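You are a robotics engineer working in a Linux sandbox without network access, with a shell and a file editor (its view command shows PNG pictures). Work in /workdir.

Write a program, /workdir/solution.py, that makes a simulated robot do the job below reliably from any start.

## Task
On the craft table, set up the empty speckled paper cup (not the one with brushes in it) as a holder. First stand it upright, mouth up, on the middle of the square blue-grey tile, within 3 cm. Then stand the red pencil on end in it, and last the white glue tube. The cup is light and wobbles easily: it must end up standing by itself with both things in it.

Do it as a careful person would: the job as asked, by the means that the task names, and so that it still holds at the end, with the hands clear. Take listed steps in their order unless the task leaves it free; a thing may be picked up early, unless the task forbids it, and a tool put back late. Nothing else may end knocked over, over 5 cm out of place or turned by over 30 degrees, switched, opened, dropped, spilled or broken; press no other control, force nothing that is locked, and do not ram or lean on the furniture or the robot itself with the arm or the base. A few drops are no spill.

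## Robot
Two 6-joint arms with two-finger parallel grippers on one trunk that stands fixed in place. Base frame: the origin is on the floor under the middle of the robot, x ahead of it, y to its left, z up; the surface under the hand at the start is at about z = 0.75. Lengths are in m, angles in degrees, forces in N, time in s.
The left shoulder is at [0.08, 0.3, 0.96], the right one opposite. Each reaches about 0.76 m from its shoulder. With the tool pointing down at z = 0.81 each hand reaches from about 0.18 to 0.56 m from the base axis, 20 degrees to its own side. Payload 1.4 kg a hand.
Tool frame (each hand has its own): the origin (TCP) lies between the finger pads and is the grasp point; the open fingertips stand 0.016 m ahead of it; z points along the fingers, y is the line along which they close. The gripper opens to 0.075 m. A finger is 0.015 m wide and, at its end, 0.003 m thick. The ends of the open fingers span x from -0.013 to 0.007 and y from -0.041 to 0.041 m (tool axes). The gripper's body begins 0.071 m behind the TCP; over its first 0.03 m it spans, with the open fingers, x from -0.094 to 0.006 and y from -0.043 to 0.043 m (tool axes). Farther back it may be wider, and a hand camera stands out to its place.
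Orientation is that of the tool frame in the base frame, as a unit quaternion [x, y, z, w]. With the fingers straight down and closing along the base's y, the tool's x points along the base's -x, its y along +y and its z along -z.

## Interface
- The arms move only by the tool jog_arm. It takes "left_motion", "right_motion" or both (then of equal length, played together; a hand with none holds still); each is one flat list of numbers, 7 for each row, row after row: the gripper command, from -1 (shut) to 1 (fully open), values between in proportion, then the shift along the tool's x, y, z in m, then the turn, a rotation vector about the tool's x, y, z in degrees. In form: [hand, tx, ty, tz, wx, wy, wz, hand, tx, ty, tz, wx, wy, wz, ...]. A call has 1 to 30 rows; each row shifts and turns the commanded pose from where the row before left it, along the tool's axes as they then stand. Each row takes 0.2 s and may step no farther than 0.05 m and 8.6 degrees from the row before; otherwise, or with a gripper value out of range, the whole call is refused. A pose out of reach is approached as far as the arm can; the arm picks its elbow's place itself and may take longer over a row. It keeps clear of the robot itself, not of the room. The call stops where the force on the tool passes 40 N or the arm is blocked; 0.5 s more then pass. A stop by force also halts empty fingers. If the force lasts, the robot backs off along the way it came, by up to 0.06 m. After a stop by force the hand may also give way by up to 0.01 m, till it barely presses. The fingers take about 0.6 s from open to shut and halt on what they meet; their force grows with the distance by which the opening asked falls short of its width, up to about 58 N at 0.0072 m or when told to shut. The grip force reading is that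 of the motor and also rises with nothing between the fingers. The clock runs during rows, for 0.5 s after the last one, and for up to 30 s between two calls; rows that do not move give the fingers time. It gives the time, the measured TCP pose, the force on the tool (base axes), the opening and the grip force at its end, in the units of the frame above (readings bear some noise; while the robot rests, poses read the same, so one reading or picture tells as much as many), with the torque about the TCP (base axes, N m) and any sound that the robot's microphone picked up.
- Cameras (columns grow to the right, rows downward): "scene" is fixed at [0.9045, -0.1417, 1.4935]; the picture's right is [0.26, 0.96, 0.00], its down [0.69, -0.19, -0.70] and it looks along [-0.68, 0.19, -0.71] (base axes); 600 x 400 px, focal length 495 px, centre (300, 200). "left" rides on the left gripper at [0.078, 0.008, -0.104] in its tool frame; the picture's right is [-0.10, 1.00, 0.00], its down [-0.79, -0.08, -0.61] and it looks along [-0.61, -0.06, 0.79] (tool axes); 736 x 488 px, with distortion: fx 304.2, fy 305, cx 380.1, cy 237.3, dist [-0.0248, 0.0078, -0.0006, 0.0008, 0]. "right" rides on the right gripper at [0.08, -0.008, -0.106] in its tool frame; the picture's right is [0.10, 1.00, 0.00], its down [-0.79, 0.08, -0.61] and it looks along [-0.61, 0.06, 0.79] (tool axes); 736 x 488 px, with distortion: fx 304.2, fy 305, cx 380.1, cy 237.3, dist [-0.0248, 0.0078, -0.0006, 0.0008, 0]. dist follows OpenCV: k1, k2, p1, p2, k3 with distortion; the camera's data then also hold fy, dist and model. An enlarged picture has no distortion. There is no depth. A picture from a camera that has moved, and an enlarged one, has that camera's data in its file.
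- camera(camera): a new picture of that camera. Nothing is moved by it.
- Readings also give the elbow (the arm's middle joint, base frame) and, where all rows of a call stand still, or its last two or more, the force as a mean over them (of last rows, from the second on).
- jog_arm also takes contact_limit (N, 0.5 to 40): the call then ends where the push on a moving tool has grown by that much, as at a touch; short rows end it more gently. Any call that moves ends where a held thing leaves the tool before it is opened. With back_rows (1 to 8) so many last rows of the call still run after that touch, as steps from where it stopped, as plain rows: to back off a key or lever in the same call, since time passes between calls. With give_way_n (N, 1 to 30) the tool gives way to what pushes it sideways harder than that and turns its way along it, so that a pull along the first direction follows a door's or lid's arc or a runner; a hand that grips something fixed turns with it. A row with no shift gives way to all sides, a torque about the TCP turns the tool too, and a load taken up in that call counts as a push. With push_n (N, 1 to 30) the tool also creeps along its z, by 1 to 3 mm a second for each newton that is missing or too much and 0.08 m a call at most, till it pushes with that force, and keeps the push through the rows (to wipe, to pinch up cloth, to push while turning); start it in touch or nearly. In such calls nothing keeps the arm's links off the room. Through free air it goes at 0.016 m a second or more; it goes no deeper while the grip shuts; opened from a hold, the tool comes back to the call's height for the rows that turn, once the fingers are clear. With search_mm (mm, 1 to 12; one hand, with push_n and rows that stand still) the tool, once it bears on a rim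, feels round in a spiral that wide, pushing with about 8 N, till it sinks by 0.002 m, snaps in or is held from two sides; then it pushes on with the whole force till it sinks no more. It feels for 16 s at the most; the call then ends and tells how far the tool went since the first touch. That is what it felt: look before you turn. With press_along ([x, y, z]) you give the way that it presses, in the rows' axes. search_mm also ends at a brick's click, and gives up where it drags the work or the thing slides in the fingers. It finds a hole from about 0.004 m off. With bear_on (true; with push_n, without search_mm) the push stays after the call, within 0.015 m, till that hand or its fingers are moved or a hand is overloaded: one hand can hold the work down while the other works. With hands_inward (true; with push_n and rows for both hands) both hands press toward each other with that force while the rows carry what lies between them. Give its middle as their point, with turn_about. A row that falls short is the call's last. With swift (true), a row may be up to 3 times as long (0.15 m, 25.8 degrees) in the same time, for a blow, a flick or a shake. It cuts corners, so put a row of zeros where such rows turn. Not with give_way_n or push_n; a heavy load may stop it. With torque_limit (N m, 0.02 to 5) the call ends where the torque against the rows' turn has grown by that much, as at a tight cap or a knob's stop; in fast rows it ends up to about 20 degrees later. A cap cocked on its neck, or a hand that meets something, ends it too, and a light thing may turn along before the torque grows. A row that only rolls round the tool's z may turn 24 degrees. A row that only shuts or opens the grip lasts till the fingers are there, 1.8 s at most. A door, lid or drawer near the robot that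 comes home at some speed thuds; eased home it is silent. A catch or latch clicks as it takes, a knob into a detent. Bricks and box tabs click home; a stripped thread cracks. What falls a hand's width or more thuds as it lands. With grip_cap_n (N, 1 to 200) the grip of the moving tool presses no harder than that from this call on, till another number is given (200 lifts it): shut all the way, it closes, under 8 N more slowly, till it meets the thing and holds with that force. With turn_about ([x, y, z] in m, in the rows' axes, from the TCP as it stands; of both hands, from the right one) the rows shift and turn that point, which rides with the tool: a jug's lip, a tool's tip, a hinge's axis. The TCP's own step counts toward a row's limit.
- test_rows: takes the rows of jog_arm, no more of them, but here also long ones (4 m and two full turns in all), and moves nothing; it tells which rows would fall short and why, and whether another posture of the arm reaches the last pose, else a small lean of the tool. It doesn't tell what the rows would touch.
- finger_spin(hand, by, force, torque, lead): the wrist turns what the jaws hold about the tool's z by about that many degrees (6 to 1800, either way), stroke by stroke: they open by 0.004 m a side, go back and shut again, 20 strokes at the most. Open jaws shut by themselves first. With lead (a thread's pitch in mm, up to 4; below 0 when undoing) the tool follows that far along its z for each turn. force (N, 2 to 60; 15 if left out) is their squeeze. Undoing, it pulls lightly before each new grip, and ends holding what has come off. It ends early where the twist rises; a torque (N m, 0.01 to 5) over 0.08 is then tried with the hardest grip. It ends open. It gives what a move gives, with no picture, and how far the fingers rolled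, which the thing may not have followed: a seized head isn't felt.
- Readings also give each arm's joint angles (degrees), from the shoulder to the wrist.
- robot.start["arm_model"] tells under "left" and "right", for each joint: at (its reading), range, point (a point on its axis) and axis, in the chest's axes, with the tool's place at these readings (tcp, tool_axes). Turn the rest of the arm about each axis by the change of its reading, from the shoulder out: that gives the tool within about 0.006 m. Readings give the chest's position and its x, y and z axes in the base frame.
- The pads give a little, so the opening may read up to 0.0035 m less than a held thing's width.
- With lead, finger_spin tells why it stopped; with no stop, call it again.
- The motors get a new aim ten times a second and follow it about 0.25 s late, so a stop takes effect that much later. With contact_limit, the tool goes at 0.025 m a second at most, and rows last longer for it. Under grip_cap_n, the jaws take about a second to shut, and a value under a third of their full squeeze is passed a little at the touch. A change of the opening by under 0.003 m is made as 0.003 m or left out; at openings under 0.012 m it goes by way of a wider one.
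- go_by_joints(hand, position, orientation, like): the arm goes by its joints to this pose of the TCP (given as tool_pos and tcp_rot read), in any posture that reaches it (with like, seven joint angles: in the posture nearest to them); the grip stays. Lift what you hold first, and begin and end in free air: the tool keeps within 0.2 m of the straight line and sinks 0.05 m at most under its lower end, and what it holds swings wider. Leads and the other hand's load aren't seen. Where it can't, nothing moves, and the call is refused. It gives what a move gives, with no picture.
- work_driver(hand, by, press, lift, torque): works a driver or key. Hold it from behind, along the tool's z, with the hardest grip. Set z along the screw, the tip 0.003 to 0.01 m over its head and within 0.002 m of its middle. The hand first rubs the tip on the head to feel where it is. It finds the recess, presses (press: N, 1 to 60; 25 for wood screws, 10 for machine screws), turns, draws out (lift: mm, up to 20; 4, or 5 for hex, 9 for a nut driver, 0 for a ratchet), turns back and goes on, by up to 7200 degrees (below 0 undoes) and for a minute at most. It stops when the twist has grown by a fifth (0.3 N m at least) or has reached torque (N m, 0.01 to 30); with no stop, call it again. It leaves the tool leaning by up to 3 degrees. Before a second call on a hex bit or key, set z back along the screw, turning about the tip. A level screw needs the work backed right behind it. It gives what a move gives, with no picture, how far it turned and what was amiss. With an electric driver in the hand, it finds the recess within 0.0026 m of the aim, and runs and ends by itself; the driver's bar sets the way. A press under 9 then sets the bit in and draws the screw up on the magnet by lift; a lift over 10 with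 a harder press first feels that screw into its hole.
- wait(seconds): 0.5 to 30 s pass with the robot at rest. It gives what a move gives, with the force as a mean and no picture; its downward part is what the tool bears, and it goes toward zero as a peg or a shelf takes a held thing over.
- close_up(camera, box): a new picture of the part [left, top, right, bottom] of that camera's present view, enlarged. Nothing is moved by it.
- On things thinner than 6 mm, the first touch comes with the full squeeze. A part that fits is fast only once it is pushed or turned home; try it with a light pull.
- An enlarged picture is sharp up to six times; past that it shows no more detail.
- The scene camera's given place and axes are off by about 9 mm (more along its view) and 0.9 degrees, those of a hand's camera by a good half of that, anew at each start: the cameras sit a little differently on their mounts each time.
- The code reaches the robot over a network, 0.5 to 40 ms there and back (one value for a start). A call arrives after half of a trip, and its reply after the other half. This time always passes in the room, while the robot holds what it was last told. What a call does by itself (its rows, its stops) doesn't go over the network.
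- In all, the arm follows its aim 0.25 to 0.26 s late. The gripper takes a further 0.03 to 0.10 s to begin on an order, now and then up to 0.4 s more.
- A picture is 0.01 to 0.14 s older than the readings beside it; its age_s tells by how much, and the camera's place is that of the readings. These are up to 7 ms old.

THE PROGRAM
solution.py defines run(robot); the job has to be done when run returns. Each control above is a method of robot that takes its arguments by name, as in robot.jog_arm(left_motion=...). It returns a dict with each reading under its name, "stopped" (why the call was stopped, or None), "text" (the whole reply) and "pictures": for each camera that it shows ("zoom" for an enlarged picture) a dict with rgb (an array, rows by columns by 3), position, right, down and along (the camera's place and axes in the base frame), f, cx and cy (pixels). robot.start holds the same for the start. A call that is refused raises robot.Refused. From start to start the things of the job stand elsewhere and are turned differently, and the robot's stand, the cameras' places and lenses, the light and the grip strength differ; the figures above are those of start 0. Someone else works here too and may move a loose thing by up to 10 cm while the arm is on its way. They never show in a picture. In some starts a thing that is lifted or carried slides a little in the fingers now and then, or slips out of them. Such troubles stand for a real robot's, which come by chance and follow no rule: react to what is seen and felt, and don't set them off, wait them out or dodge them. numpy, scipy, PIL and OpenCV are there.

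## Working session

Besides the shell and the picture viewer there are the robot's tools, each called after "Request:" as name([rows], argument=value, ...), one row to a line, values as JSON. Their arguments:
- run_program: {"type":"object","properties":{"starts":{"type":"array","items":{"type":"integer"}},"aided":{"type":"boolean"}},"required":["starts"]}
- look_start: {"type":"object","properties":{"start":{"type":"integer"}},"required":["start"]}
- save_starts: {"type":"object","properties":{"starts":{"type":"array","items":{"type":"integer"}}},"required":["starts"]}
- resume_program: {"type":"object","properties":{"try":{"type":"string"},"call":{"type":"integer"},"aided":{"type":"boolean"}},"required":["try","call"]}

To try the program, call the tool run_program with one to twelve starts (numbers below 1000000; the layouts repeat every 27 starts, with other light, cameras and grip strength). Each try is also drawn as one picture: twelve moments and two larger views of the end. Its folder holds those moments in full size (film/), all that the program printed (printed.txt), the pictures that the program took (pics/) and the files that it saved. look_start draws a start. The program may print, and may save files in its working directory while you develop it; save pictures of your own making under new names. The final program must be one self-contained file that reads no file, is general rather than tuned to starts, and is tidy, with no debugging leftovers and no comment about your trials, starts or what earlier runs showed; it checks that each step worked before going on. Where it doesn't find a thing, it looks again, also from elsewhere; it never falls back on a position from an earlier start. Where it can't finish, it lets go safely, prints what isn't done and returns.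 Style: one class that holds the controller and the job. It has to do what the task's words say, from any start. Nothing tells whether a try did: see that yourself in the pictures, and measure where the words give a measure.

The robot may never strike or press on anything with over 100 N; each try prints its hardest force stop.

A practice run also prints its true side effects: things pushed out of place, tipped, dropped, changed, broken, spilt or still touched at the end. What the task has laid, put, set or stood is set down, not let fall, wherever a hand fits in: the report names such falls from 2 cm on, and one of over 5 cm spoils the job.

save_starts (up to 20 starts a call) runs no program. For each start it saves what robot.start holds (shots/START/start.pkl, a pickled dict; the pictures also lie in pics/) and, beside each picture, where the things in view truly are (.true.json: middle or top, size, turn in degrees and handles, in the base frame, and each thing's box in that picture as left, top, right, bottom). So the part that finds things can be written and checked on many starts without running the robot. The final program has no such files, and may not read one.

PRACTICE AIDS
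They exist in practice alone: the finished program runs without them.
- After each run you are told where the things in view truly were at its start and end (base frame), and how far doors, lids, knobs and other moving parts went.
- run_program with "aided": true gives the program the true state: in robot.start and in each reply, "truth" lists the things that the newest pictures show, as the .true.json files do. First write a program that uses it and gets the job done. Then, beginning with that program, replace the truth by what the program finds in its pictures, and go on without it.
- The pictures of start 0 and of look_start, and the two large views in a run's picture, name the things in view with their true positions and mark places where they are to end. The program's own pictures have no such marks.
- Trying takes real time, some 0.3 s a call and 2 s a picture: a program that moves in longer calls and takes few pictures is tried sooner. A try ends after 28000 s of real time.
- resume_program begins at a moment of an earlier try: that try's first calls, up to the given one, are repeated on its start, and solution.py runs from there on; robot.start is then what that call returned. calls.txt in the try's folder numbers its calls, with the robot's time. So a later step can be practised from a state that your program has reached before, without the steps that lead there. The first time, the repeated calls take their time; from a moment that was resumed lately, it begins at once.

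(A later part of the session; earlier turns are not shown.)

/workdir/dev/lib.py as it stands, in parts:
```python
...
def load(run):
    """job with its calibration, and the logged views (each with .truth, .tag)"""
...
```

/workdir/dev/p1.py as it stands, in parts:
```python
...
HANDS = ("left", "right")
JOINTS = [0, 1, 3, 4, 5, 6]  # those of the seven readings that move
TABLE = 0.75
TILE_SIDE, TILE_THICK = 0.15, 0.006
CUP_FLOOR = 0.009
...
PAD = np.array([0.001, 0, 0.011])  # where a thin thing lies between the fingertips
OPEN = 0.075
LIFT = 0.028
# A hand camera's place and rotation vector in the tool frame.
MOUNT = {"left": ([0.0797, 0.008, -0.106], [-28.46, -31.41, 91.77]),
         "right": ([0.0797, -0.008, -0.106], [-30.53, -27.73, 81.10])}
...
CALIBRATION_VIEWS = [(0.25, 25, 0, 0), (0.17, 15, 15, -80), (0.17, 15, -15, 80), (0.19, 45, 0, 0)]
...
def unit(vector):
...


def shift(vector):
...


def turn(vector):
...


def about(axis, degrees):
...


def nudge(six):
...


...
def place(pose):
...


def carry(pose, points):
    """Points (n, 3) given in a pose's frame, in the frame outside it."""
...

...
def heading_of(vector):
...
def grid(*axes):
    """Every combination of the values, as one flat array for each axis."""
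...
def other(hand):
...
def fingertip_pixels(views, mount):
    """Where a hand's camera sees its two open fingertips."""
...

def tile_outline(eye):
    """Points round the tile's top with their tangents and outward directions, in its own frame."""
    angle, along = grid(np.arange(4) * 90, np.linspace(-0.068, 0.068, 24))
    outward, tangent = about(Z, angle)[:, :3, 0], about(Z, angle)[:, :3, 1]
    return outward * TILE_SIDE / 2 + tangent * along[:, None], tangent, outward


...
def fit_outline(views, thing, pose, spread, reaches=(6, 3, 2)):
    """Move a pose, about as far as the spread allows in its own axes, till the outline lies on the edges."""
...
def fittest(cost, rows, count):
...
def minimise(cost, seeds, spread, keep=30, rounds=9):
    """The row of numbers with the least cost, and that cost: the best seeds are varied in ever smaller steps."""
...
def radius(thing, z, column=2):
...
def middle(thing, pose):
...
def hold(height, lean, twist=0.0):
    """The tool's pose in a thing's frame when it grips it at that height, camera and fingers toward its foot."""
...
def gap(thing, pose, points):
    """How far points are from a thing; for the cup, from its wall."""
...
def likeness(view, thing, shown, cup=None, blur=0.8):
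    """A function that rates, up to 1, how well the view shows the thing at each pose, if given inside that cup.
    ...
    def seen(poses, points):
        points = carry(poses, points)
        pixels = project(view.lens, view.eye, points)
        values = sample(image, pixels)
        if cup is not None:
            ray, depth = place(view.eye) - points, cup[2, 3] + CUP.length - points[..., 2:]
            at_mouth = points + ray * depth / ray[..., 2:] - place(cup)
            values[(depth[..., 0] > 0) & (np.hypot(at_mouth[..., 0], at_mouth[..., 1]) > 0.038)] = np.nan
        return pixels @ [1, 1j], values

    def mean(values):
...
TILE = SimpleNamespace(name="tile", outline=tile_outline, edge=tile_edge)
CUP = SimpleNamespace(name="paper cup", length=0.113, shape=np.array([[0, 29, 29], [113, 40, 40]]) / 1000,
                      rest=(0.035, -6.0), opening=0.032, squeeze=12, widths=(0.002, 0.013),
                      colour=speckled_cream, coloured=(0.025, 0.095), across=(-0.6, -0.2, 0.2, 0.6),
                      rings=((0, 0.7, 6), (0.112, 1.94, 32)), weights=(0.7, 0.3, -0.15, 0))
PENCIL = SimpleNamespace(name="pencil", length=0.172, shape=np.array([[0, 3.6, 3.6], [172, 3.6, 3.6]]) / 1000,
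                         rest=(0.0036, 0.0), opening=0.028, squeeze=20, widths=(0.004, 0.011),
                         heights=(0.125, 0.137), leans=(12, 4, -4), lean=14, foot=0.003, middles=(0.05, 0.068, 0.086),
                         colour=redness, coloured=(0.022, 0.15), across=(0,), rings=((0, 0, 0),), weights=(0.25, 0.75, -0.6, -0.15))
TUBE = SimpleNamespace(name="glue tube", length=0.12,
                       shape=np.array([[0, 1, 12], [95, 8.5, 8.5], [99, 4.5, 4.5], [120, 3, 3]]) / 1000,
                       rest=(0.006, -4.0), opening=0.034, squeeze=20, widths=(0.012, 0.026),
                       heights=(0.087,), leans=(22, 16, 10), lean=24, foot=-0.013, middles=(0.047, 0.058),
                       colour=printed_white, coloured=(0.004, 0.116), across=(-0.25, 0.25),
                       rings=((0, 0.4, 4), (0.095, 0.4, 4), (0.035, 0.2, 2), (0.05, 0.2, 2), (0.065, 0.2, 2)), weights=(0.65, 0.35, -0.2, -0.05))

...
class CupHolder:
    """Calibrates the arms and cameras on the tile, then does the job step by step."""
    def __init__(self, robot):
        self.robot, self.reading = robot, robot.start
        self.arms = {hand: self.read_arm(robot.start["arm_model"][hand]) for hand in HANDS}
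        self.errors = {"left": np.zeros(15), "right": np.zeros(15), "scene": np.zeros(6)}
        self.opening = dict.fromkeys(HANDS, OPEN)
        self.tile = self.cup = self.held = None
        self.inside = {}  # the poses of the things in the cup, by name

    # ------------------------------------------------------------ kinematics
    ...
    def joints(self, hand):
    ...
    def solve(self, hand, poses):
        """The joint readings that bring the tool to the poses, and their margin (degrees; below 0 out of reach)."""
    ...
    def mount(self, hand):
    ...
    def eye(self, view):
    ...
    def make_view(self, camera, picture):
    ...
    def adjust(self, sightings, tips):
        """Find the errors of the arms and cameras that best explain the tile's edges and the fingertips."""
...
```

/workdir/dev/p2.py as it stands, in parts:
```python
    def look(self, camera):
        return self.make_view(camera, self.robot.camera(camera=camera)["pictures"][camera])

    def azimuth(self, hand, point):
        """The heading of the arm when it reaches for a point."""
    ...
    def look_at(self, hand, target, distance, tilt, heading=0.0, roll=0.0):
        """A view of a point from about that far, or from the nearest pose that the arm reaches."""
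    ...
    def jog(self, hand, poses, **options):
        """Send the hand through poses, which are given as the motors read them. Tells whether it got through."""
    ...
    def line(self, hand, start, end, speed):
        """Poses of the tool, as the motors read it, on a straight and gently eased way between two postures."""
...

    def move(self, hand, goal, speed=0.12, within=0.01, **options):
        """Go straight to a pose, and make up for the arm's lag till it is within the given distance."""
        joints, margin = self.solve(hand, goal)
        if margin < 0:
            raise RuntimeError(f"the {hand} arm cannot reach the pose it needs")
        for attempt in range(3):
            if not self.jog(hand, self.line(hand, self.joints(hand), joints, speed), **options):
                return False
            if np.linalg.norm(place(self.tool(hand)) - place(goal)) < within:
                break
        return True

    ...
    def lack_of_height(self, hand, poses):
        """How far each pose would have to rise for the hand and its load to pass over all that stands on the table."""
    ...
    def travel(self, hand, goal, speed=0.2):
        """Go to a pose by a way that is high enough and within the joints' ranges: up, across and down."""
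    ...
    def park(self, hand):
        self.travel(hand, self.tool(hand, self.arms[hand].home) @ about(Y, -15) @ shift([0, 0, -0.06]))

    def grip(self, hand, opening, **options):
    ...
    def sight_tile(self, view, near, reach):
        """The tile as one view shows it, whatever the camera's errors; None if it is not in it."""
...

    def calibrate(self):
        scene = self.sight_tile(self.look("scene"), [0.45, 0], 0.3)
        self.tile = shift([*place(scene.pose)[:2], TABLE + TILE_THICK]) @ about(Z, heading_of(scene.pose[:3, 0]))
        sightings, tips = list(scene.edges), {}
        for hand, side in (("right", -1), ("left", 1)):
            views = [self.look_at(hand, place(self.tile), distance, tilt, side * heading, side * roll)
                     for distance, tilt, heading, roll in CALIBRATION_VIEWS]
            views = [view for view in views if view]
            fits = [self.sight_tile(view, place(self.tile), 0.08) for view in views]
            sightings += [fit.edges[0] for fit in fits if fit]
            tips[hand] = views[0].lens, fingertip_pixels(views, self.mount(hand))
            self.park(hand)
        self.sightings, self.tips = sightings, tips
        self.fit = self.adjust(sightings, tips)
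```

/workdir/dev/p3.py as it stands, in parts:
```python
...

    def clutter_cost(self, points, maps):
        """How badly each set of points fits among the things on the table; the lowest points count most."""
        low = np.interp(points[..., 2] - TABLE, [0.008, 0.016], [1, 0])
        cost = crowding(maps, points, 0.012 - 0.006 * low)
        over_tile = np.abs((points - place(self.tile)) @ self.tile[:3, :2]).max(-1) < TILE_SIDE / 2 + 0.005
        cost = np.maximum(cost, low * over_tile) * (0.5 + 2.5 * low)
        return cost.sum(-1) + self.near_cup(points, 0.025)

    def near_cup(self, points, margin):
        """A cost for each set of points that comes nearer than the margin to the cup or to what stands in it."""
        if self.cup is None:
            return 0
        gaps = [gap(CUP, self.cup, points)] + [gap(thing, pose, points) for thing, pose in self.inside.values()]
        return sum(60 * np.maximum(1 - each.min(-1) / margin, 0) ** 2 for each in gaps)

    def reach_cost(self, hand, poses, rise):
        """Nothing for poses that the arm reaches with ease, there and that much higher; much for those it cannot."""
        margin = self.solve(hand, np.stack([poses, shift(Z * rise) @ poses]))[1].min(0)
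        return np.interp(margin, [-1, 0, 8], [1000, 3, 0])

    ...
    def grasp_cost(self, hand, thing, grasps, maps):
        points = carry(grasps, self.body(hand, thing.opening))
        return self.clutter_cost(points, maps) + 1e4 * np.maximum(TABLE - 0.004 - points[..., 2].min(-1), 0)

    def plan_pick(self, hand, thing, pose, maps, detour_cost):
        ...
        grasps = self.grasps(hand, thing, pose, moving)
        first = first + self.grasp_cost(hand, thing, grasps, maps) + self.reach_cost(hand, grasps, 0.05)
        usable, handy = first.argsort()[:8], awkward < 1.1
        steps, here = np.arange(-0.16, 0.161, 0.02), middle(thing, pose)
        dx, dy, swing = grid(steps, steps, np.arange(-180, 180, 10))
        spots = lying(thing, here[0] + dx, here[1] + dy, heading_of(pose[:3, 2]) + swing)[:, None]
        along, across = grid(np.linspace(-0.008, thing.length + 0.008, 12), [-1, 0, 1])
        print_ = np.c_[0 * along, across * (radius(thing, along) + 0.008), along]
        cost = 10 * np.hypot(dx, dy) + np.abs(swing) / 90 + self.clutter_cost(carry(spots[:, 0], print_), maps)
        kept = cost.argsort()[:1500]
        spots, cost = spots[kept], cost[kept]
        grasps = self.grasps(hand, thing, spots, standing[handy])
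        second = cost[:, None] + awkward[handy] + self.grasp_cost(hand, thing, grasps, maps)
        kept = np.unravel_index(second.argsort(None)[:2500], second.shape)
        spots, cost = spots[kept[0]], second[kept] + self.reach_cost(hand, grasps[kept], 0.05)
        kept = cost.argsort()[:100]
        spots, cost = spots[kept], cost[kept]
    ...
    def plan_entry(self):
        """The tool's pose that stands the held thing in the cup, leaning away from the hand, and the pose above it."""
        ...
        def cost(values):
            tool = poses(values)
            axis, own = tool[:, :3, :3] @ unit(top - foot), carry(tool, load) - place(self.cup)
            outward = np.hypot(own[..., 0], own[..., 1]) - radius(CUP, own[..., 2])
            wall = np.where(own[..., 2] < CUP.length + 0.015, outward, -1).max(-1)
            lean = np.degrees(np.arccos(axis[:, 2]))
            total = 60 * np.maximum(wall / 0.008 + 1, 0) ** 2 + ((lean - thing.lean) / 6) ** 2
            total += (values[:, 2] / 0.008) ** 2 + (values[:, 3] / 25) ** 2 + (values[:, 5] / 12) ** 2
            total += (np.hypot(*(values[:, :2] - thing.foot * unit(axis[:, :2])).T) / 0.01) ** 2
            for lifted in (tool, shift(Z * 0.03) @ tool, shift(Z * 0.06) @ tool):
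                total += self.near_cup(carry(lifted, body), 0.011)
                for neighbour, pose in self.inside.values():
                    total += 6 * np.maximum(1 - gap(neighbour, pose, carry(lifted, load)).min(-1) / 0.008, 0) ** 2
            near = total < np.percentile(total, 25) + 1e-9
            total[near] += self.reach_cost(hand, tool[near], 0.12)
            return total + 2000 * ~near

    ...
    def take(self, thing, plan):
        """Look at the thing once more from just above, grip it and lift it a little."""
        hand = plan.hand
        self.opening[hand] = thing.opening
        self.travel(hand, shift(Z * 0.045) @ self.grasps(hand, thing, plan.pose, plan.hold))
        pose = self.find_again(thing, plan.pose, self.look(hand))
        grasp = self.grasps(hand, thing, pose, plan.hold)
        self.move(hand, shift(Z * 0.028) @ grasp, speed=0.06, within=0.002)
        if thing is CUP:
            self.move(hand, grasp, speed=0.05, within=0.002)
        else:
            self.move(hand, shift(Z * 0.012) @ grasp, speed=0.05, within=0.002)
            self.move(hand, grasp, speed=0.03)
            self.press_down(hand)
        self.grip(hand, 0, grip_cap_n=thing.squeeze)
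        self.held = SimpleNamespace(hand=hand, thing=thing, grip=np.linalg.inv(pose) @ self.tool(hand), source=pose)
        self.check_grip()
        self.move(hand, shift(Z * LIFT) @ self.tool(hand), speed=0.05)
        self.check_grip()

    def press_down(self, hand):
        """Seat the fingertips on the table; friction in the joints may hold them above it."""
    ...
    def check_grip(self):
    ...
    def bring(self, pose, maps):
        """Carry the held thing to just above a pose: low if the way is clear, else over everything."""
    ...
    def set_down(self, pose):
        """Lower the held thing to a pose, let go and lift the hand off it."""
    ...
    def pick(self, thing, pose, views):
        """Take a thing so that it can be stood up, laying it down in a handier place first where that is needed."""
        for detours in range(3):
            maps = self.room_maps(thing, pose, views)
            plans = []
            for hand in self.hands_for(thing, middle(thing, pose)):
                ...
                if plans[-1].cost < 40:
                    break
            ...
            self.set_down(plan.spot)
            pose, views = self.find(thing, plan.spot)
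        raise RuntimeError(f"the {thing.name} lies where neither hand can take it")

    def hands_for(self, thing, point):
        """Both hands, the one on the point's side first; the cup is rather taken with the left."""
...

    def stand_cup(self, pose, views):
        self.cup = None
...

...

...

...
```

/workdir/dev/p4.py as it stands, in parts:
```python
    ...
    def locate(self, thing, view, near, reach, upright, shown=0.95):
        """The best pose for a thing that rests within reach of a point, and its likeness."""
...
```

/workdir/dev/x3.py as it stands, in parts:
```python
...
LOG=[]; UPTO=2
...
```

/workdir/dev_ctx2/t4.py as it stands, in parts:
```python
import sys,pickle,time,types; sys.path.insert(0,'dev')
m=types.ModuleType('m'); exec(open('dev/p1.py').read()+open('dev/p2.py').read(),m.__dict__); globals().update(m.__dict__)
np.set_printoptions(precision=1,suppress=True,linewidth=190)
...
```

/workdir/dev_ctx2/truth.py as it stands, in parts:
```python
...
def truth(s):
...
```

```bash
cd /workdir; python - <<'E'
s=open('dev/p1.py').read()
s=s.replace("[[0, 29, 29], [113, 40, 40]]","[[0, 30, 30], [113, 41, 41]]").replace("(0.112, 1.94, 32)","(0.113, 1.94, 32)")
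s=s.replace("[[0, 1, 12], [95, 8.5, 8.5], [99, 4.5, 4.5], [120, 3, 3]]","[[0, 1, 12], [94, 8.5, 8.5], [98, 4.8, 4.8], [120, 3, 3]]").replace("(0.095, 0.4, 4)","(0.093, 0.4, 4)")
s=s.replace("weights=(0.7, 0.3, -0.15, 0))","weights=(0.7, 0.3, -0.15, 0), enough=0.42)").replace("-0.6, -0.15))","-0.6, -0.15), enough=0.65)").replace("-0.2, -0.05))","-0.2, -0.05), enough=0.45)")
s=s.replace("SAG = ","# Where the hands look for a thing that is not where it was last seen.\nSEARCH_PLACES = [(0.45, 0.17), (0.45, -0.17), (0.6, 0.03), (0.33, 0), (0.62, 0.25), (0.62, -0.25), (0.38, 0.38), (0.38, -0.38)]\nSAG = ")
s=s.replace('''        self.inside = {}  # the poses of the things in the cup, by name
''','''        self.inside = {}  # the things in the cup with their poses, by name
        self.views = []  # the hands' latest views, newest first
        self.done = []
''')
open('dev/p1.py','w').write(s)

s=open('dev/p2.py').read()
s=s.replace('''        return self.make_view(camera, self.robot.camera(camera=camera)["pictures"][camera])
''','''        view = self.make_view(camera, self.robot.camera(camera=camera)["pictures"][camera])
        if camera in HANDS:
            self.views = [view] + self.views[:11]
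        return view
''')
s=s.replace('''        self.travel(hand, self.tool(hand, self.arms[hand].home) @ about(Y, -15) @ shift([0, 0, -0.06]))
''','''        rest = self.tool(hand, self.arms[hand].home) @ about(Y, -15.0) @ shift(-Z * 0.06)
        if self.miss(hand, rest) > 0.02:
            self.travel(hand, rest)
''')
s=s.replace("np.linalg.norm(place(self.tool(hand)) - place(goal))","self.miss(hand, goal)")
s=s.replace('''    def move(self''','''    def miss(self, hand, goal):
        return np.linalg.norm(place(self.tool(hand)) - place(goal))

    def move(self''')
a=s.index("    def calibrate(self)")
s=s[:a]+'''    def find_tile(self):
        """Place the tile roughly: by the scene camera, else by the hands' cameras. Gives the scene camera's edges."""
        fit = self.sight_tile(self.look("scene"), [0.45, 0], 0.3)
        edges = fit.edges if fit else []
        for x, y in SEARCH_PLACES:
            if fit:
                break
            hand = HANDS[y < 0]
            view = self.look_at(hand, np.array([x, y, TABLE]), 0.25, 20)
            fit = view and self.sight_tile(view, [x, y], 0.2)
            self.park(hand)
        if not fit:
            raise RuntimeError("the tile is nowhere to be seen")
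        self.tile = level(fit.pose)
        return edges

    def calibrate(self):
        """Let both hands look at the tile from several sides, and work out the arms' and cameras' errors."""
        self.calibrated, self.tile = False, None
        self.errors = {"left": np.zeros(15), "right": np.zeros(15), "scene": np.zeros(6)}
        sightings, tips = self.find_tile(), {}
        for hand, side in (("right", -1), ("left", 1)):
            self.opening[hand] = OPEN
            views = [self.look_at(hand, place(self.tile), distance, tilt, side * heading, side * roll)
                     for distance, tilt, heading, roll in CALIBRATION_VIEWS]
            self.park(hand)
            views = [view for view in views if view]
            fits = [fit for fit in (self.sight_tile(view, place(self.tile), 0.08) for view in views) if fit]
            if len(fits) < 3:
                raise RuntimeError(f"the {hand} hand did not see the tile well enough")
            sightings += [fit.edges[0] for fit in fits]
            tips[hand] = views[0].lens, fingertip_pixels(views, self.mount(hand))
        self.fit_debug = self.adjust(sightings, tips)
        if self.fit_debug > 1.5:
            raise RuntimeError("the views of the tile do not agree")
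        for view in self.views:
            view.eye = self.eye(view)
        self.calibrated = True

    def follow_tile(self):
        fit = self.sight_tile(self.look("scene"), place(self.tile), 0.12)
        if fit:
            fit = fit_outline([fit.edges[0].view], TILE, level(fit.pose), np.array([0.02, 0.02, 0, 0, 0, 0.1]))
            if fit.share > 0.7 and np.linalg.norm(place(fit.pose) - place(self.tile)) > 0.01:
                self.tile = fit.pose
'''
open('dev/p2.py','w').write(s)
s=open('dev/p1.py').read()
s=s.replace("def tile_outline(eye):",'''def level(pose):
    """A tile's pose, laid flat on the table."""
    return shift([*place(pose)[:2], TABLE + TILE_THICK]) @ about(Z, heading_of(pose[:3, 0]))


def tile_outline(eye):''').replace("        self.done = []\n","        self.done = []\n        self.calibrated = False\n")
open('dev/p1.py','w').write(s)

s=open('dev/p3.py').read()
s=s.replace('''    def clutter_cost(self, points, maps):''','''    def clutter_cost(self, thing, points, maps):''').replace("return cost.sum(-1) + self.near_cup(points, 0.025)","return cost.sum(-1) + self.near_cup(points, 0.025, thing is not CUP)")
s=s.replace("self.clutter_cost(points, maps)","self.clutter_cost(thing, points, maps)").replace("self.clutter_cost(carry(spots","self.clutter_cost(thing, carry(spots")
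a=s.index("    def near_cup"); b=s.index("    def reach_cost")
s=s[:a]+'''    def near_cup(self, points, margin, itself=True):
        """A cost for each set of points that comes nearer than the margin to the cup or to what stands in it."""
        things = list(self.inside.values()) + [(CUP, self.cup)] * (itself and self.cup is not None)
        return sum(60 * np.maximum(1 - gap(thing, pose, points).min(-1) / margin, 0) ** 2 for thing, pose in things)

'''+s[b:]
s=s.replace('''        self.check_grip()
        self.move(hand, shift(Z * LIFT) @ self.tool(hand), speed=0.05)
''','''        self.check_grip()
        if thing is CUP:
            self.cup, self.inside = None, {}
        self.move(hand, shift(Z * LIFT) @ self.tool(hand), speed=0.05, within=0.004)
''')
s=s.replace("self.find(thing, plan.spot)","self.find(thing, middle(thing, plan.spot))")
s=s.replace("radius(CUP, own[..., 2])\n","radius(CUP, own[..., 2]) + 0.001\n")
a=s.index("    def stand_cup")
s=s[:a]+'''    def let_go(self):
        """After trouble: lay a held thing back where it was taken from, and clear the hands away."""
        if self.held:
            hand, held = self.held.hand, self.held
            try:
                self.check_grip()
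                self.travel(hand, shift(Z * LIFT) @ held.source @ held.grip, speed=0.12)
                self.set_down(held.source)
            except RuntimeError:
                self.held = None
                self.grip(hand, held.thing.opening)
        for hand in sorted(HANDS, key=lambda hand: -self.tool(hand)[2, 3]):
            self.park(hand)

    # ------------------------------------------------------------ the job

    def stand_cup(self, pose, views):
        maps = self.pick(CUP, pose, views)
        hand, watcher = self.held.hand, other(self.held.hand)

        def upright():
            swing, grip = np.arange(-30, 31, 10.0), self.held.grip
            poses = shift(place(self.tile)) @ about(Z, self.azimuth(hand, place(self.tile)) - heading_of(grip[:3, 2]) + swing)
            return poses[(self.reach_cost(hand, poses @ grip, 0.06) + np.abs(swing) / 10).argmin()]

        self.bring(upright(), maps)
        self.measure_grip([self.look(hand), self.look_at(watcher, place(self.tile) + Z * 0.08, 0.2, 40)])
        self.move(hand, shift(Z * 0.012) @ upright() @ self.held.grip, speed=0.05, within=0.003)
        self.check_grip()
        self.set_down(upright())
        self.cup = shift(place(self.tile))

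    def stand_in_cup(self, thing):
        self.pick(thing, *self.find(thing))
        hand, watcher = self.held.hand, other(self.held.hand)
        self.look_at(watcher, place(self.cup) + Z * 0.17, 0.19, 48)
        entry, above = self.plan_entry()
        for _ in range(3):
            self.travel(hand, shift(Z * self.lack_of_height(hand, above)) @ above, speed=0.12)
            self.check_grip()
            views = [self.look(hand), self.look(watcher)]
            slid = self.measure_grip(views)
            entry, above = self.plan_entry()
            if slid < 0.012:
                break
        self.find_again(CUP, self.cup, views[1])
        self.move(hand, shift(Z * 0.02) @ above, speed=0.06, within=0.003)
        self.move(hand, shift(Z * 0.04) @ entry, speed=0.06, within=0.002)
        self.jog(hand, self.line(hand, self.joints(hand), self.solve(hand, entry)[0], 0.03))
        if self.miss(hand, entry) > 0.012:
            raise RuntimeError(f"the {thing.name} met something on its way into the cup")
        self.move(hand, entry, speed=0.03, within=0.003)
        self.check_grip()
        self.inside[thing.name] = thing, self.tool(hand) @ np.linalg.inv(self.held.grip)
        self.held = None
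        self.grip(hand, self.reading[hand + "_width"] + 0.008)
        self.move(hand, self.tool(hand) @ shift(-Z * 0.06), speed=0.05)

    def take_stock(self):
        """See how far the job is done. Gives the cup's pose and the views of it."""
        for hand in sorted(HANDS, key=lambda hand: -self.tool(hand)[2, 3]):
            self.park(hand)
        self.follow_tile()
        self.done = []
        pose, views = self.find(CUP, None if self.cup is None else middle(CUP, self.cup))
        known, self.cup, self.inside = self.inside, pose, {}
        if pose[2, 2] < 0.7:
            return pose, views
        if known or self.on_tile(pose, 0.03):
            self.inside = known
            self.inside = self.contents(views)
        if self.on_tile(self.cup, 0.022 if self.inside else 0.014):
            self.done = [CUP.name, *self.inside]
        return pose, views

    def on_tile(self, pose, within):
        return np.linalg.norm((place(pose) - place(self.tile))[:2]) < within

    def work(self):
        """Do the first step that is not done yet, over and over, till a look shows them all done."""
        for rounds_left in range(ROUNDS, -1, -1):
            try:
                if not self.calibrated:
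                    self.calibrate()
                pose, views = self.take_stock()
                missing = [thing for thing in (CUP, PENCIL, TUBE) if thing.name not in self.done]
                if not missing or not rounds_left:
                    break
                if missing[0] is CUP:
                    self.stand_cup(pose, views)
                else:
                    self.stand_in_cup(missing[0])
            except (RuntimeError, self.robot.Refused) as trouble:
                print(f"Trouble: {trouble}.")
                self.clear_away()
        self.clear_away()
        missing = [thing.name for thing in (CUP, PENCIL, TUBE) if thing.name not in self.done]
        print("Not done: standing the " + ", the ".join(missing) + "." if missing else "Done: the cup stands on the tile with the pencil and the glue tube in it.")

    def clear_away(self):
        try:
            self.let_go()
        except (RuntimeError, self.robot.Refused) as trouble:
            print(f"Could not clear the hands away: {trouble}.")
'''
open('dev/p3.py','w').write(s)
s=open('dev/p1.py').read()
s=s.replace("LIFT = 0.028\n","LIFT = 0.028\nROUNDS = 12  # tries at the job's steps, in all\n")
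open('dev/p1.py','w').write(s)
E
cat >> dev/p4.py <<'E'

    def sight(self, thing, view, near, reach):
        """The pose of a thing that a view shows within reach of a point, or None."""
        found = [self.locate(thing, view, near, reach, upright) for upright in ([True, False] if thing is CUP else [False])]
        pose, score = self.sight_debug = max(found, key=lambda each: each[1])
        return pose if score > thing.enough else None

    def places_to_look(self, thing, near):
        """Where a thing is expected, where earlier views showed it, then all over the table."""
        if near is not None:
            yield near
        for view in list(self.views):
            pose = self.sight(thing, view, place(view.eye), 0.45)
            if pose is not None:
                yield middle(thing, pose)
                break
        yield from (np.array([x, y, TABLE]) for x, y in SEARCH_PLACES)

    def find(self, thing, near=None):
        """The pose of a thing, and two views from nearby that agree on it."""
        for target in self.places_to_look(thing, near):
            views = []
            for _ in range(4):
                hand = self.hands_for(thing, target)[0]
                self.park(other(hand))
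                self.opening[hand] = 0.014
                roll = (55 if hand == "left" else -55) * (-1) ** len(views)
                view = self.look_at(hand, target, 0.21 - 0.02 * len(views), 20 if thing is CUP else 8, 0, roll)
                pose = view and self.sight(thing, view, target, 0.35)
                if pose is None:
                    break
                agrees = np.linalg.norm(middle(thing, pose) - target) < (0.015 if views else 0.06)
                views, target = views + [view] if agrees else [], middle(thing, pose)
                if len(views) == 2:
                    return pose, views
        raise RuntimeError(f"the {thing.name} is nowhere to be seen")

    def find_again(self, thing, pose, view):
        """A thing's pose from a view that may show only a part of it; it has to be about where it was."""
        upright = pose[2, 2] > 0.7
        found, score = self.locate(thing, view, middle(thing, pose), 0.02, upright, shown=0.5)
        if upright:
            found = shift(place(found) - place(pose)) @ pose
        elif thing is PENCIL and found[:3, 2] @ pose[:3, 2] < 0:
            found = found @ shift(Z * thing.length) @ about(X, 180.0)
        self.again_debug = score, found
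        moved = np.linalg.norm(middle(thing, found) - middle(thing, pose))
        if score < 0.85 * thing.enough or moved > 0.016 or found[:3, 2] @ pose[:3, 2] < 0.98:
            raise RuntimeError(f"the {thing.name} is no longer where it was")
        return found

    def measure_grip(self, views):
        """See how the held thing sits in the fingers now. Tells how far its ends have moved."""
        thing, tool = self.held.thing, self.tool(self.held.hand)
        before = tool @ np.linalg.inv(self.held.grip)
        spread = np.array([0.004, 0.004, 0.004, 0.05, 0.25, 0.05, 0.01 if thing is CUP else 0.04])

        def poses(values):
            return tool @ shift(PAD) @ nudge(values[:, :6]) @ shift(-PAD) @ np.linalg.inv(self.held.grip) @ shift(Z * values[:, 6:])

        def cost(blur):
            scores = [likeness(view, thing, 0.5, blur=blur) for view in views if view]
            return lambda values: 0.03 * np.log1p((values / spread) ** 2).sum(1) - np.mean([score(poses(values)) for score in scores], 0)

        seeds = np.transpose(grid([0], [-0.004, 0, 0.004], [0], [0], np.arange(-0.9, 0.91, 0.03), [0], np.linspace(-2.5, 2.5, 41) * spread[6]))
        best, total = minimise(cost(0.8), fittest(cost(2.5), seeds, 200), [0.002, 0.002, 0.002, 0.02, 0.02, 0.02, 0.003], keep=50, rounds=11)
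        now = poses(best[None])[0]
        self.grip_debug = best, total
        self.held.grip = np.linalg.inv(now) @ tool
        ends = np.array([0 * Z, thing.length * Z])
        return np.linalg.norm(carry(now, ends) - carry(before, ends), axis=1).max()

    def contents(self, views):
        """The things that stand in the cup, from the views of it and one more from the other hand."""
        hand = other(views[0].camera)
        self.park(other(hand))
        self.opening[hand] = 0.014
        extra = self.look_at(hand, place(self.cup) + Z * 0.1, 0.16, 12, 0, 70 if hand == "left" else -70)
        sighted = []
        for view in views + [extra] * bool(extra):
            pose, score = self.locate(CUP, view, place(self.cup), 0.015, True, shown=0.7)
            if score > 0.85 * CUP.enough:
                sighted.append((view, pose))
        if not sighted:
            raise RuntimeError("the paper cup is no longer where it was")
        self.cup = shift(np.mean([place(pose) for _, pose in sighted], 0))
        found = {thing.name: (thing, *self.locate_inside(thing, sighted)) for thing in (PENCIL, TUBE)}
        self.inside_debug = found
        return {name: (thing, self.cup @ pose) for name, (thing, pose, score) in found.items() if score > 0.7 * thing.enough}

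    def locate_inside(self, thing, sighted):
        """The best pose for a thing in the cup, in the cup's frame, and its likeness; sighted: views with the cup's pose."""

        def poses(values):
            foot, rim = (xy / np.maximum(np.linalg.norm(xy, axis=1, keepdims=True) / most, 1)
                         for xy, most in ((values[:, :2], 0.026), (values[:, 2:4], 0.039)))
            slant = np.c_[rim - foot, np.full(len(values), CUP.length - CUP_FLOOR)]
            pose = shift(np.c_[foot, CUP_FLOOR + 0 * foot[:, 0]]) @ turn(unit(np.cross(Z, slant)) * np.arccos(unit(slant)[:, 2:]))
            upside_down = np.where(values[:, 5, None, None] > 0, shift(Z * thing.length) @ about(X, 180.0), np.eye(4))
            return pose @ about(Z, values[:, 4]) @ upside_down

        def cost(blur):
            scores = [(likeness(view, thing, 0.5, cup, blur), cup) for view, cup in sighted]
            return lambda values: -np.sort([score(cup @ poses(values)) for score, cup in scores], 0)[-2:].mean(0)

        foot, rim = np.arange(-0.024, 0.025, 0.008), np.arange(-0.039, 0.04, 0.006)
        seeds = np.transpose(grid(foot, foot, rim, rim, *([[0], [0]] if thing is PENCIL else [[0, 60, 120], [0, 1]])))
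        seeds = seeds[(np.hypot(seeds[:, 0], seeds[:, 1]) < 0.028) & (np.hypot(seeds[:, 2], seeds[:, 3]) < 0.042)]
        best, total = minimise(cost(0.8), fittest(cost(2.5), seeds, 300), [0.004, 0.004, 0.003, 0.003, 20, 0], keep=50)
        return poses(best[None])[0], -total
E
mv dev/p3.py dev/p5.py; mv dev/p4.py dev/p3.py; mv dev/p5.py dev/p4.py
cat > dev/tail.py <<'E'


def run(robot):
    CupHolder(robot).work()
E
cat > dev/x4.py <<'E'

import pickle,builtins,time,traceback
OUT=open('out.txt','w')
def print(*a): builtins.print(*a,file=OUT,flush=True)
np.set_printoptions(precision=1,suppress=True,linewidth=190)
def run(robot):
    J=CupHolder(robot); LOG=[]; T={}; S=SimpleNamespace(tag='cal',off=np.zeros(3),n=0); TR=open('trace.txt','w'); NAMES=('paper cup','pencil','glue tube')
    def tr(n,T=T): return f"{n[:3]} {(np.array(T[n]['centre'])*1e3).round().astype(int)} y{T[n]['yaw']:.0f} t{T[n]['tilt']}" if n in T else ''
    def camera(camera):
        r=robot.camera(camera=camera); t={t['name']:t for t in r.get('truth',[])}; T.update(t); S.n+=1
        LOG.append((S.tag,camera,{k:v for k,v in J.reading.items() if k not in('truth','pictures')},r['pictures'][camera],t,dict(held=J.held and (J.held.hand,J.held.thing.name,J.held.grip),cup=J.cup,inside={k:v[1] for k,v in J.inside.items()})))
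        return r
    def jog_arm(**k):
        r=robot.jog_arm(**k); h='left' if 'left_motion' in k else 'right'; t={t['name']:t for t in r.get('truth',[])}; T.update(t); S.n+=1
        builtins.print(S.n,len(LOG),S.tag.split()[0],r['t'],h[0],len(k[h+'_motion'])//7,(place(J.tool(h,np.radians(r[h+'_joint angles'])[JOINTS]))*1e3).round().astype(int),r[h+'_width'],r[h+'_ft_force'],*[tr(n,t) for n in NAMES],r['stopped'] or '',r.get('sound') or '',file=TR,flush=True)
        return r
    J.robot=SimpleNamespace(jog_arm=jog_arm,camera=camera,Refused=robot.Refused)
    def err(thing,p): return ((middle(thing,p)-S.off-T[thing.name]['centre'])*1e3).round().astype(int) if thing.name in T else ''
    def wrap(name,before=None,after=None):
        f=getattr(J,name)
        def g(*a,**k):
            if before: before(*a,**k)
            r=f(*a,**k)
            if after: after(r,*a,**k)
            return r
        setattr(J,name,g)
    def tag(x): S.tag=x
    def cal(r):
        if 'work tile' in T: S.off=(place(J.tile)-T['work tile']['top'])*[1,1,0]
        print('cal',round(J.fit_debug,2),S.off*1e3)
    wrap('calibrate',None,cal)
    wrap('find',lambda t,n=None:tag('find '+t.name),lambda r,t,n=None:print(len(LOG),'found',t.name[:3],f'{J.sight_debug[1]:.2f}',(middle(t,r[0])*1e3).round().astype(int),err(t,r[0])))
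    def take(t,p): tag('pre '+t.name); print(' plan',p.hand[0],round(p.cost,1),(place(p.hold)*1e3).round(),(p.hold[:3,2]*100).round(),*(((middle(t,p.spot)*1e3).round(),heading_of(p.spot[:3,2]).round()) if p.spot is not None else ()))
    wrap('take',take,lambda r,t,p:(tag('held '+t.name),print(' took',J.reading[p.hand+'_width'],err(t,J.tool(p.hand)@np.linalg.inv(J.held.grip)))))
    wrap('find_again',None,lambda r,t,p,v:print(' again',t.name[:3],f'{J.again_debug[0]:.2f}',((middle(t,r)-middle(t,p))*1e3).round()))
    wrap('measure_grip',None,lambda r,v:print(' ',len(LOG),'grip',f'{-J.grip_debug[1]:.2f}',(J.grip_debug[0]*[1e3,1e3,1e3,57,57,57,1e3]).round(),err(J.held.thing,J.tool(J.held.hand)@np.linalg.inv(J.held.grip))))
    wrap('bring',None,lambda r,*a:print(' bring',np.array(J.bring_debug)*[1,1e3,1]))
    wrap('stand_in_cup',None,lambda r,t:print(' entry',(J.entry_debug[0]*[1e3,1e3,1e3,1,1,1]).round(),round(J.entry_debug[1],1),tr(t.name)))
    wrap('contents',lambda v:tag('stock'),lambda r,v:print(' ',len(LOG),'in',*[f"{n[:3]} {s:.2f} {err(t,J.cup@p) if n in r else ''}" for n,(t,p,s) in J.inside_debug.items()],'cup',((place(J.cup)-place(J.tile))*1e3).round()))
    try: J.work()
    except Exception as e: print(traceback.format_exc())
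    print(*[tr(n) for n in NAMES])
    pickle.dump((LOG,J.errors,J.tile,S.off),open('log.pkl','wb'))
E
cat > dev/t11.py <<'E'
from lib import *
for run in sys.argv[1:]:
    J,V=load(run); print(run)
    for i,v in enumerate(V):
        if v.tag.startswith('check') and v.camera!='scene':
            p,s=J.locate(CUP,v,place(v.x['cup']),.015,True,.7); t=time.time()
            print(' ',i,v.tag,round(s,2),*[(round(r[1],2),th.name in v.truth and (middle(th,p@r[0])-J.off-v.truth[th.name]['centre'])*1e3) for th in(PENCIL,TUBE) for r in[J.locate_inside(th,[(v,p)])]],round(time.time()-t,1))
        if v.x['held'] and v.camera==v.x['held'][0]:
            h,n,g=v.x['held']; th=[t for t in(CUP,PENCIL,TUBE) if t.name==n][0]; J.held=SimpleNamespace(hand=h,thing=th,grip=g); J.reading=v.reading; t=time.time()
            c=np.array(V[i+1].truth.get(n,v.truth.get(n))['centre'])+J.off; e0=middle(th,J.tool(h)@np.linalg.inv(g))-c
            r=J.measure_grip([v,V[i+1]]); print(' ',i,v.tag,round(-J.grip_debug[1],2),J.grip_debug[0]*[1e3,1e3,1e3,57,57,57,1e3],e0*1e3,(middle(th,J.tool(h)@np.linalg.inv(J.held.grip))-c)*1e3,round(time.time()-t,1))
E
python dev/t11.py 010_start{1,4,10} | sed 's/np.float64//g; s/array//g'
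```

```text
010_start1
  13 held paper cup 0.48 [ 1.1  3.8 -1.7  0.7 -1.3  0.3 -1.4] [-2.1 -3.4 -0.3] [-1.1  0.5 -2. ] 0.5
  16 check paper cup 0.67 ((0.17), ([   7.9, -199.3,   87.9])) ((0.39), ([-23.1, 142.8,  61.2])) 0.6
  22 held pencil 0.35 [ -0.7   3.   -7.   -0.4  -1.3  -0.1 -80.4] [-15.7   3.3 -89.2] [-4.1 -2.  -6.9] 0.2
  27 check pencil 0.7 ((0.42), ([8.9, 4.9, 2.2])) ((0.35), ([ -1.3, 134.6,  67.2])) 0.6
  45 held glue tube 0.47 [ 0.4 -0.2  1.8  0.3  3.2  0.6  0.8] [0.5 0.5 4.3] [0.6 0.6 4.1] 0.3
  50 check glue tube 0.27 ((0.15), False) ((0.61), ([96.4, 50.5, 54.6])) 0.6
010_start4
  13 held paper cup 0.52 [-0.1  1.6  0.3  0.7 -1.2 -1.  -1.3] [-1.9 -0.4  0.8] [-0.4 -0.7 -0.1] 0.5
  16 check paper cup 0.65 ((0.2), ([-137.1, -252.3,   88.3])) ((0.42), ([-25.9, 140.5,  61. ])) 0.6
  22 held pencil 0.8 [-0.2  4.5 -1.9  0.1  0.8  0.4  0.7] [-1.6 -7.1  2.5] [-0.5 -1.8  3.9] 0.2
  27 check pencil 0.64 ((0.92), ([-3.4,  1.6, -2.1])) ((0.48), ([-11.7, 132.1,  62.5])) 0.6
  39 held glue tube 0.48 [ 0.2 -1.3  1.6  0.2  1.8  1.1  3.6] [-2.5  3.   4.3] [-0.6  3.5  6.7] 0.3
  44 check glue tube 0.63 ((0.86), ([ 1.9, -7.9,  5. ])) ((0.65), ([-0.1,  2.5,  7.6])) 0.6
010_start10
  13 held paper cup 0.49 [-0.4  1.8  0.5  0.7 -0.7 -0.3 -3. ] [-3.5 -4.9  0.9] [-2.  -4.4 -1.9] 0.5
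  16 check paper cup 0.72 ((0.17), ([-166.5, -120.3,   87.2])) ((0.36), ([-78. , 226.4,  60.5])) 0.6
  32 held pencil 0.77 [ 0.9 -0.8 -2.5 -0.6 -2.   2.   1.7] [-3.1 -4.8  5.5] [-3.4 -3.8  7.3] 0.2
  37 check pencil 0.69 ((0.94), ([-1.6,  1.4, -1.4])) ((0.37), ([-77.8, 221. ,  61.9])) 0.6
  49 held glue tube 0.34 [ 0.1 -1.3  0.8  0.2  1.4 -2.5 -6.8] [ 0.5  1.  10.2] [ 0.2 -2.5  3.6] 0.3
  54 check glue tube 0.58 ((0.85), ([ 0.9, -7.2,  3.7])) ((0.66), ([0. , 3.1, 8.4])) 0.6
```

```bash
cd /workdir; sed -i 's/enough=0.65)/enough=0.65, enough_inside=0.42)/; s/enough=0.45)/enough=0.45, enough_inside=0.48)/; s/at_mouth\[..., 1\]) > 0.038/at_mouth[..., 1]) > 0.036/' dev/p1.py; sed -i 's/score > 0.7 \* thing.enough}/score > thing.enough_inside}/' dev/p3.py; cat dev/p[0-9].py dev/x4.py > solution.py; python -c "import ast;ast.parse(open('solution.py').read())"; wc -l solution.py
```

```text
1198 solution.py
```

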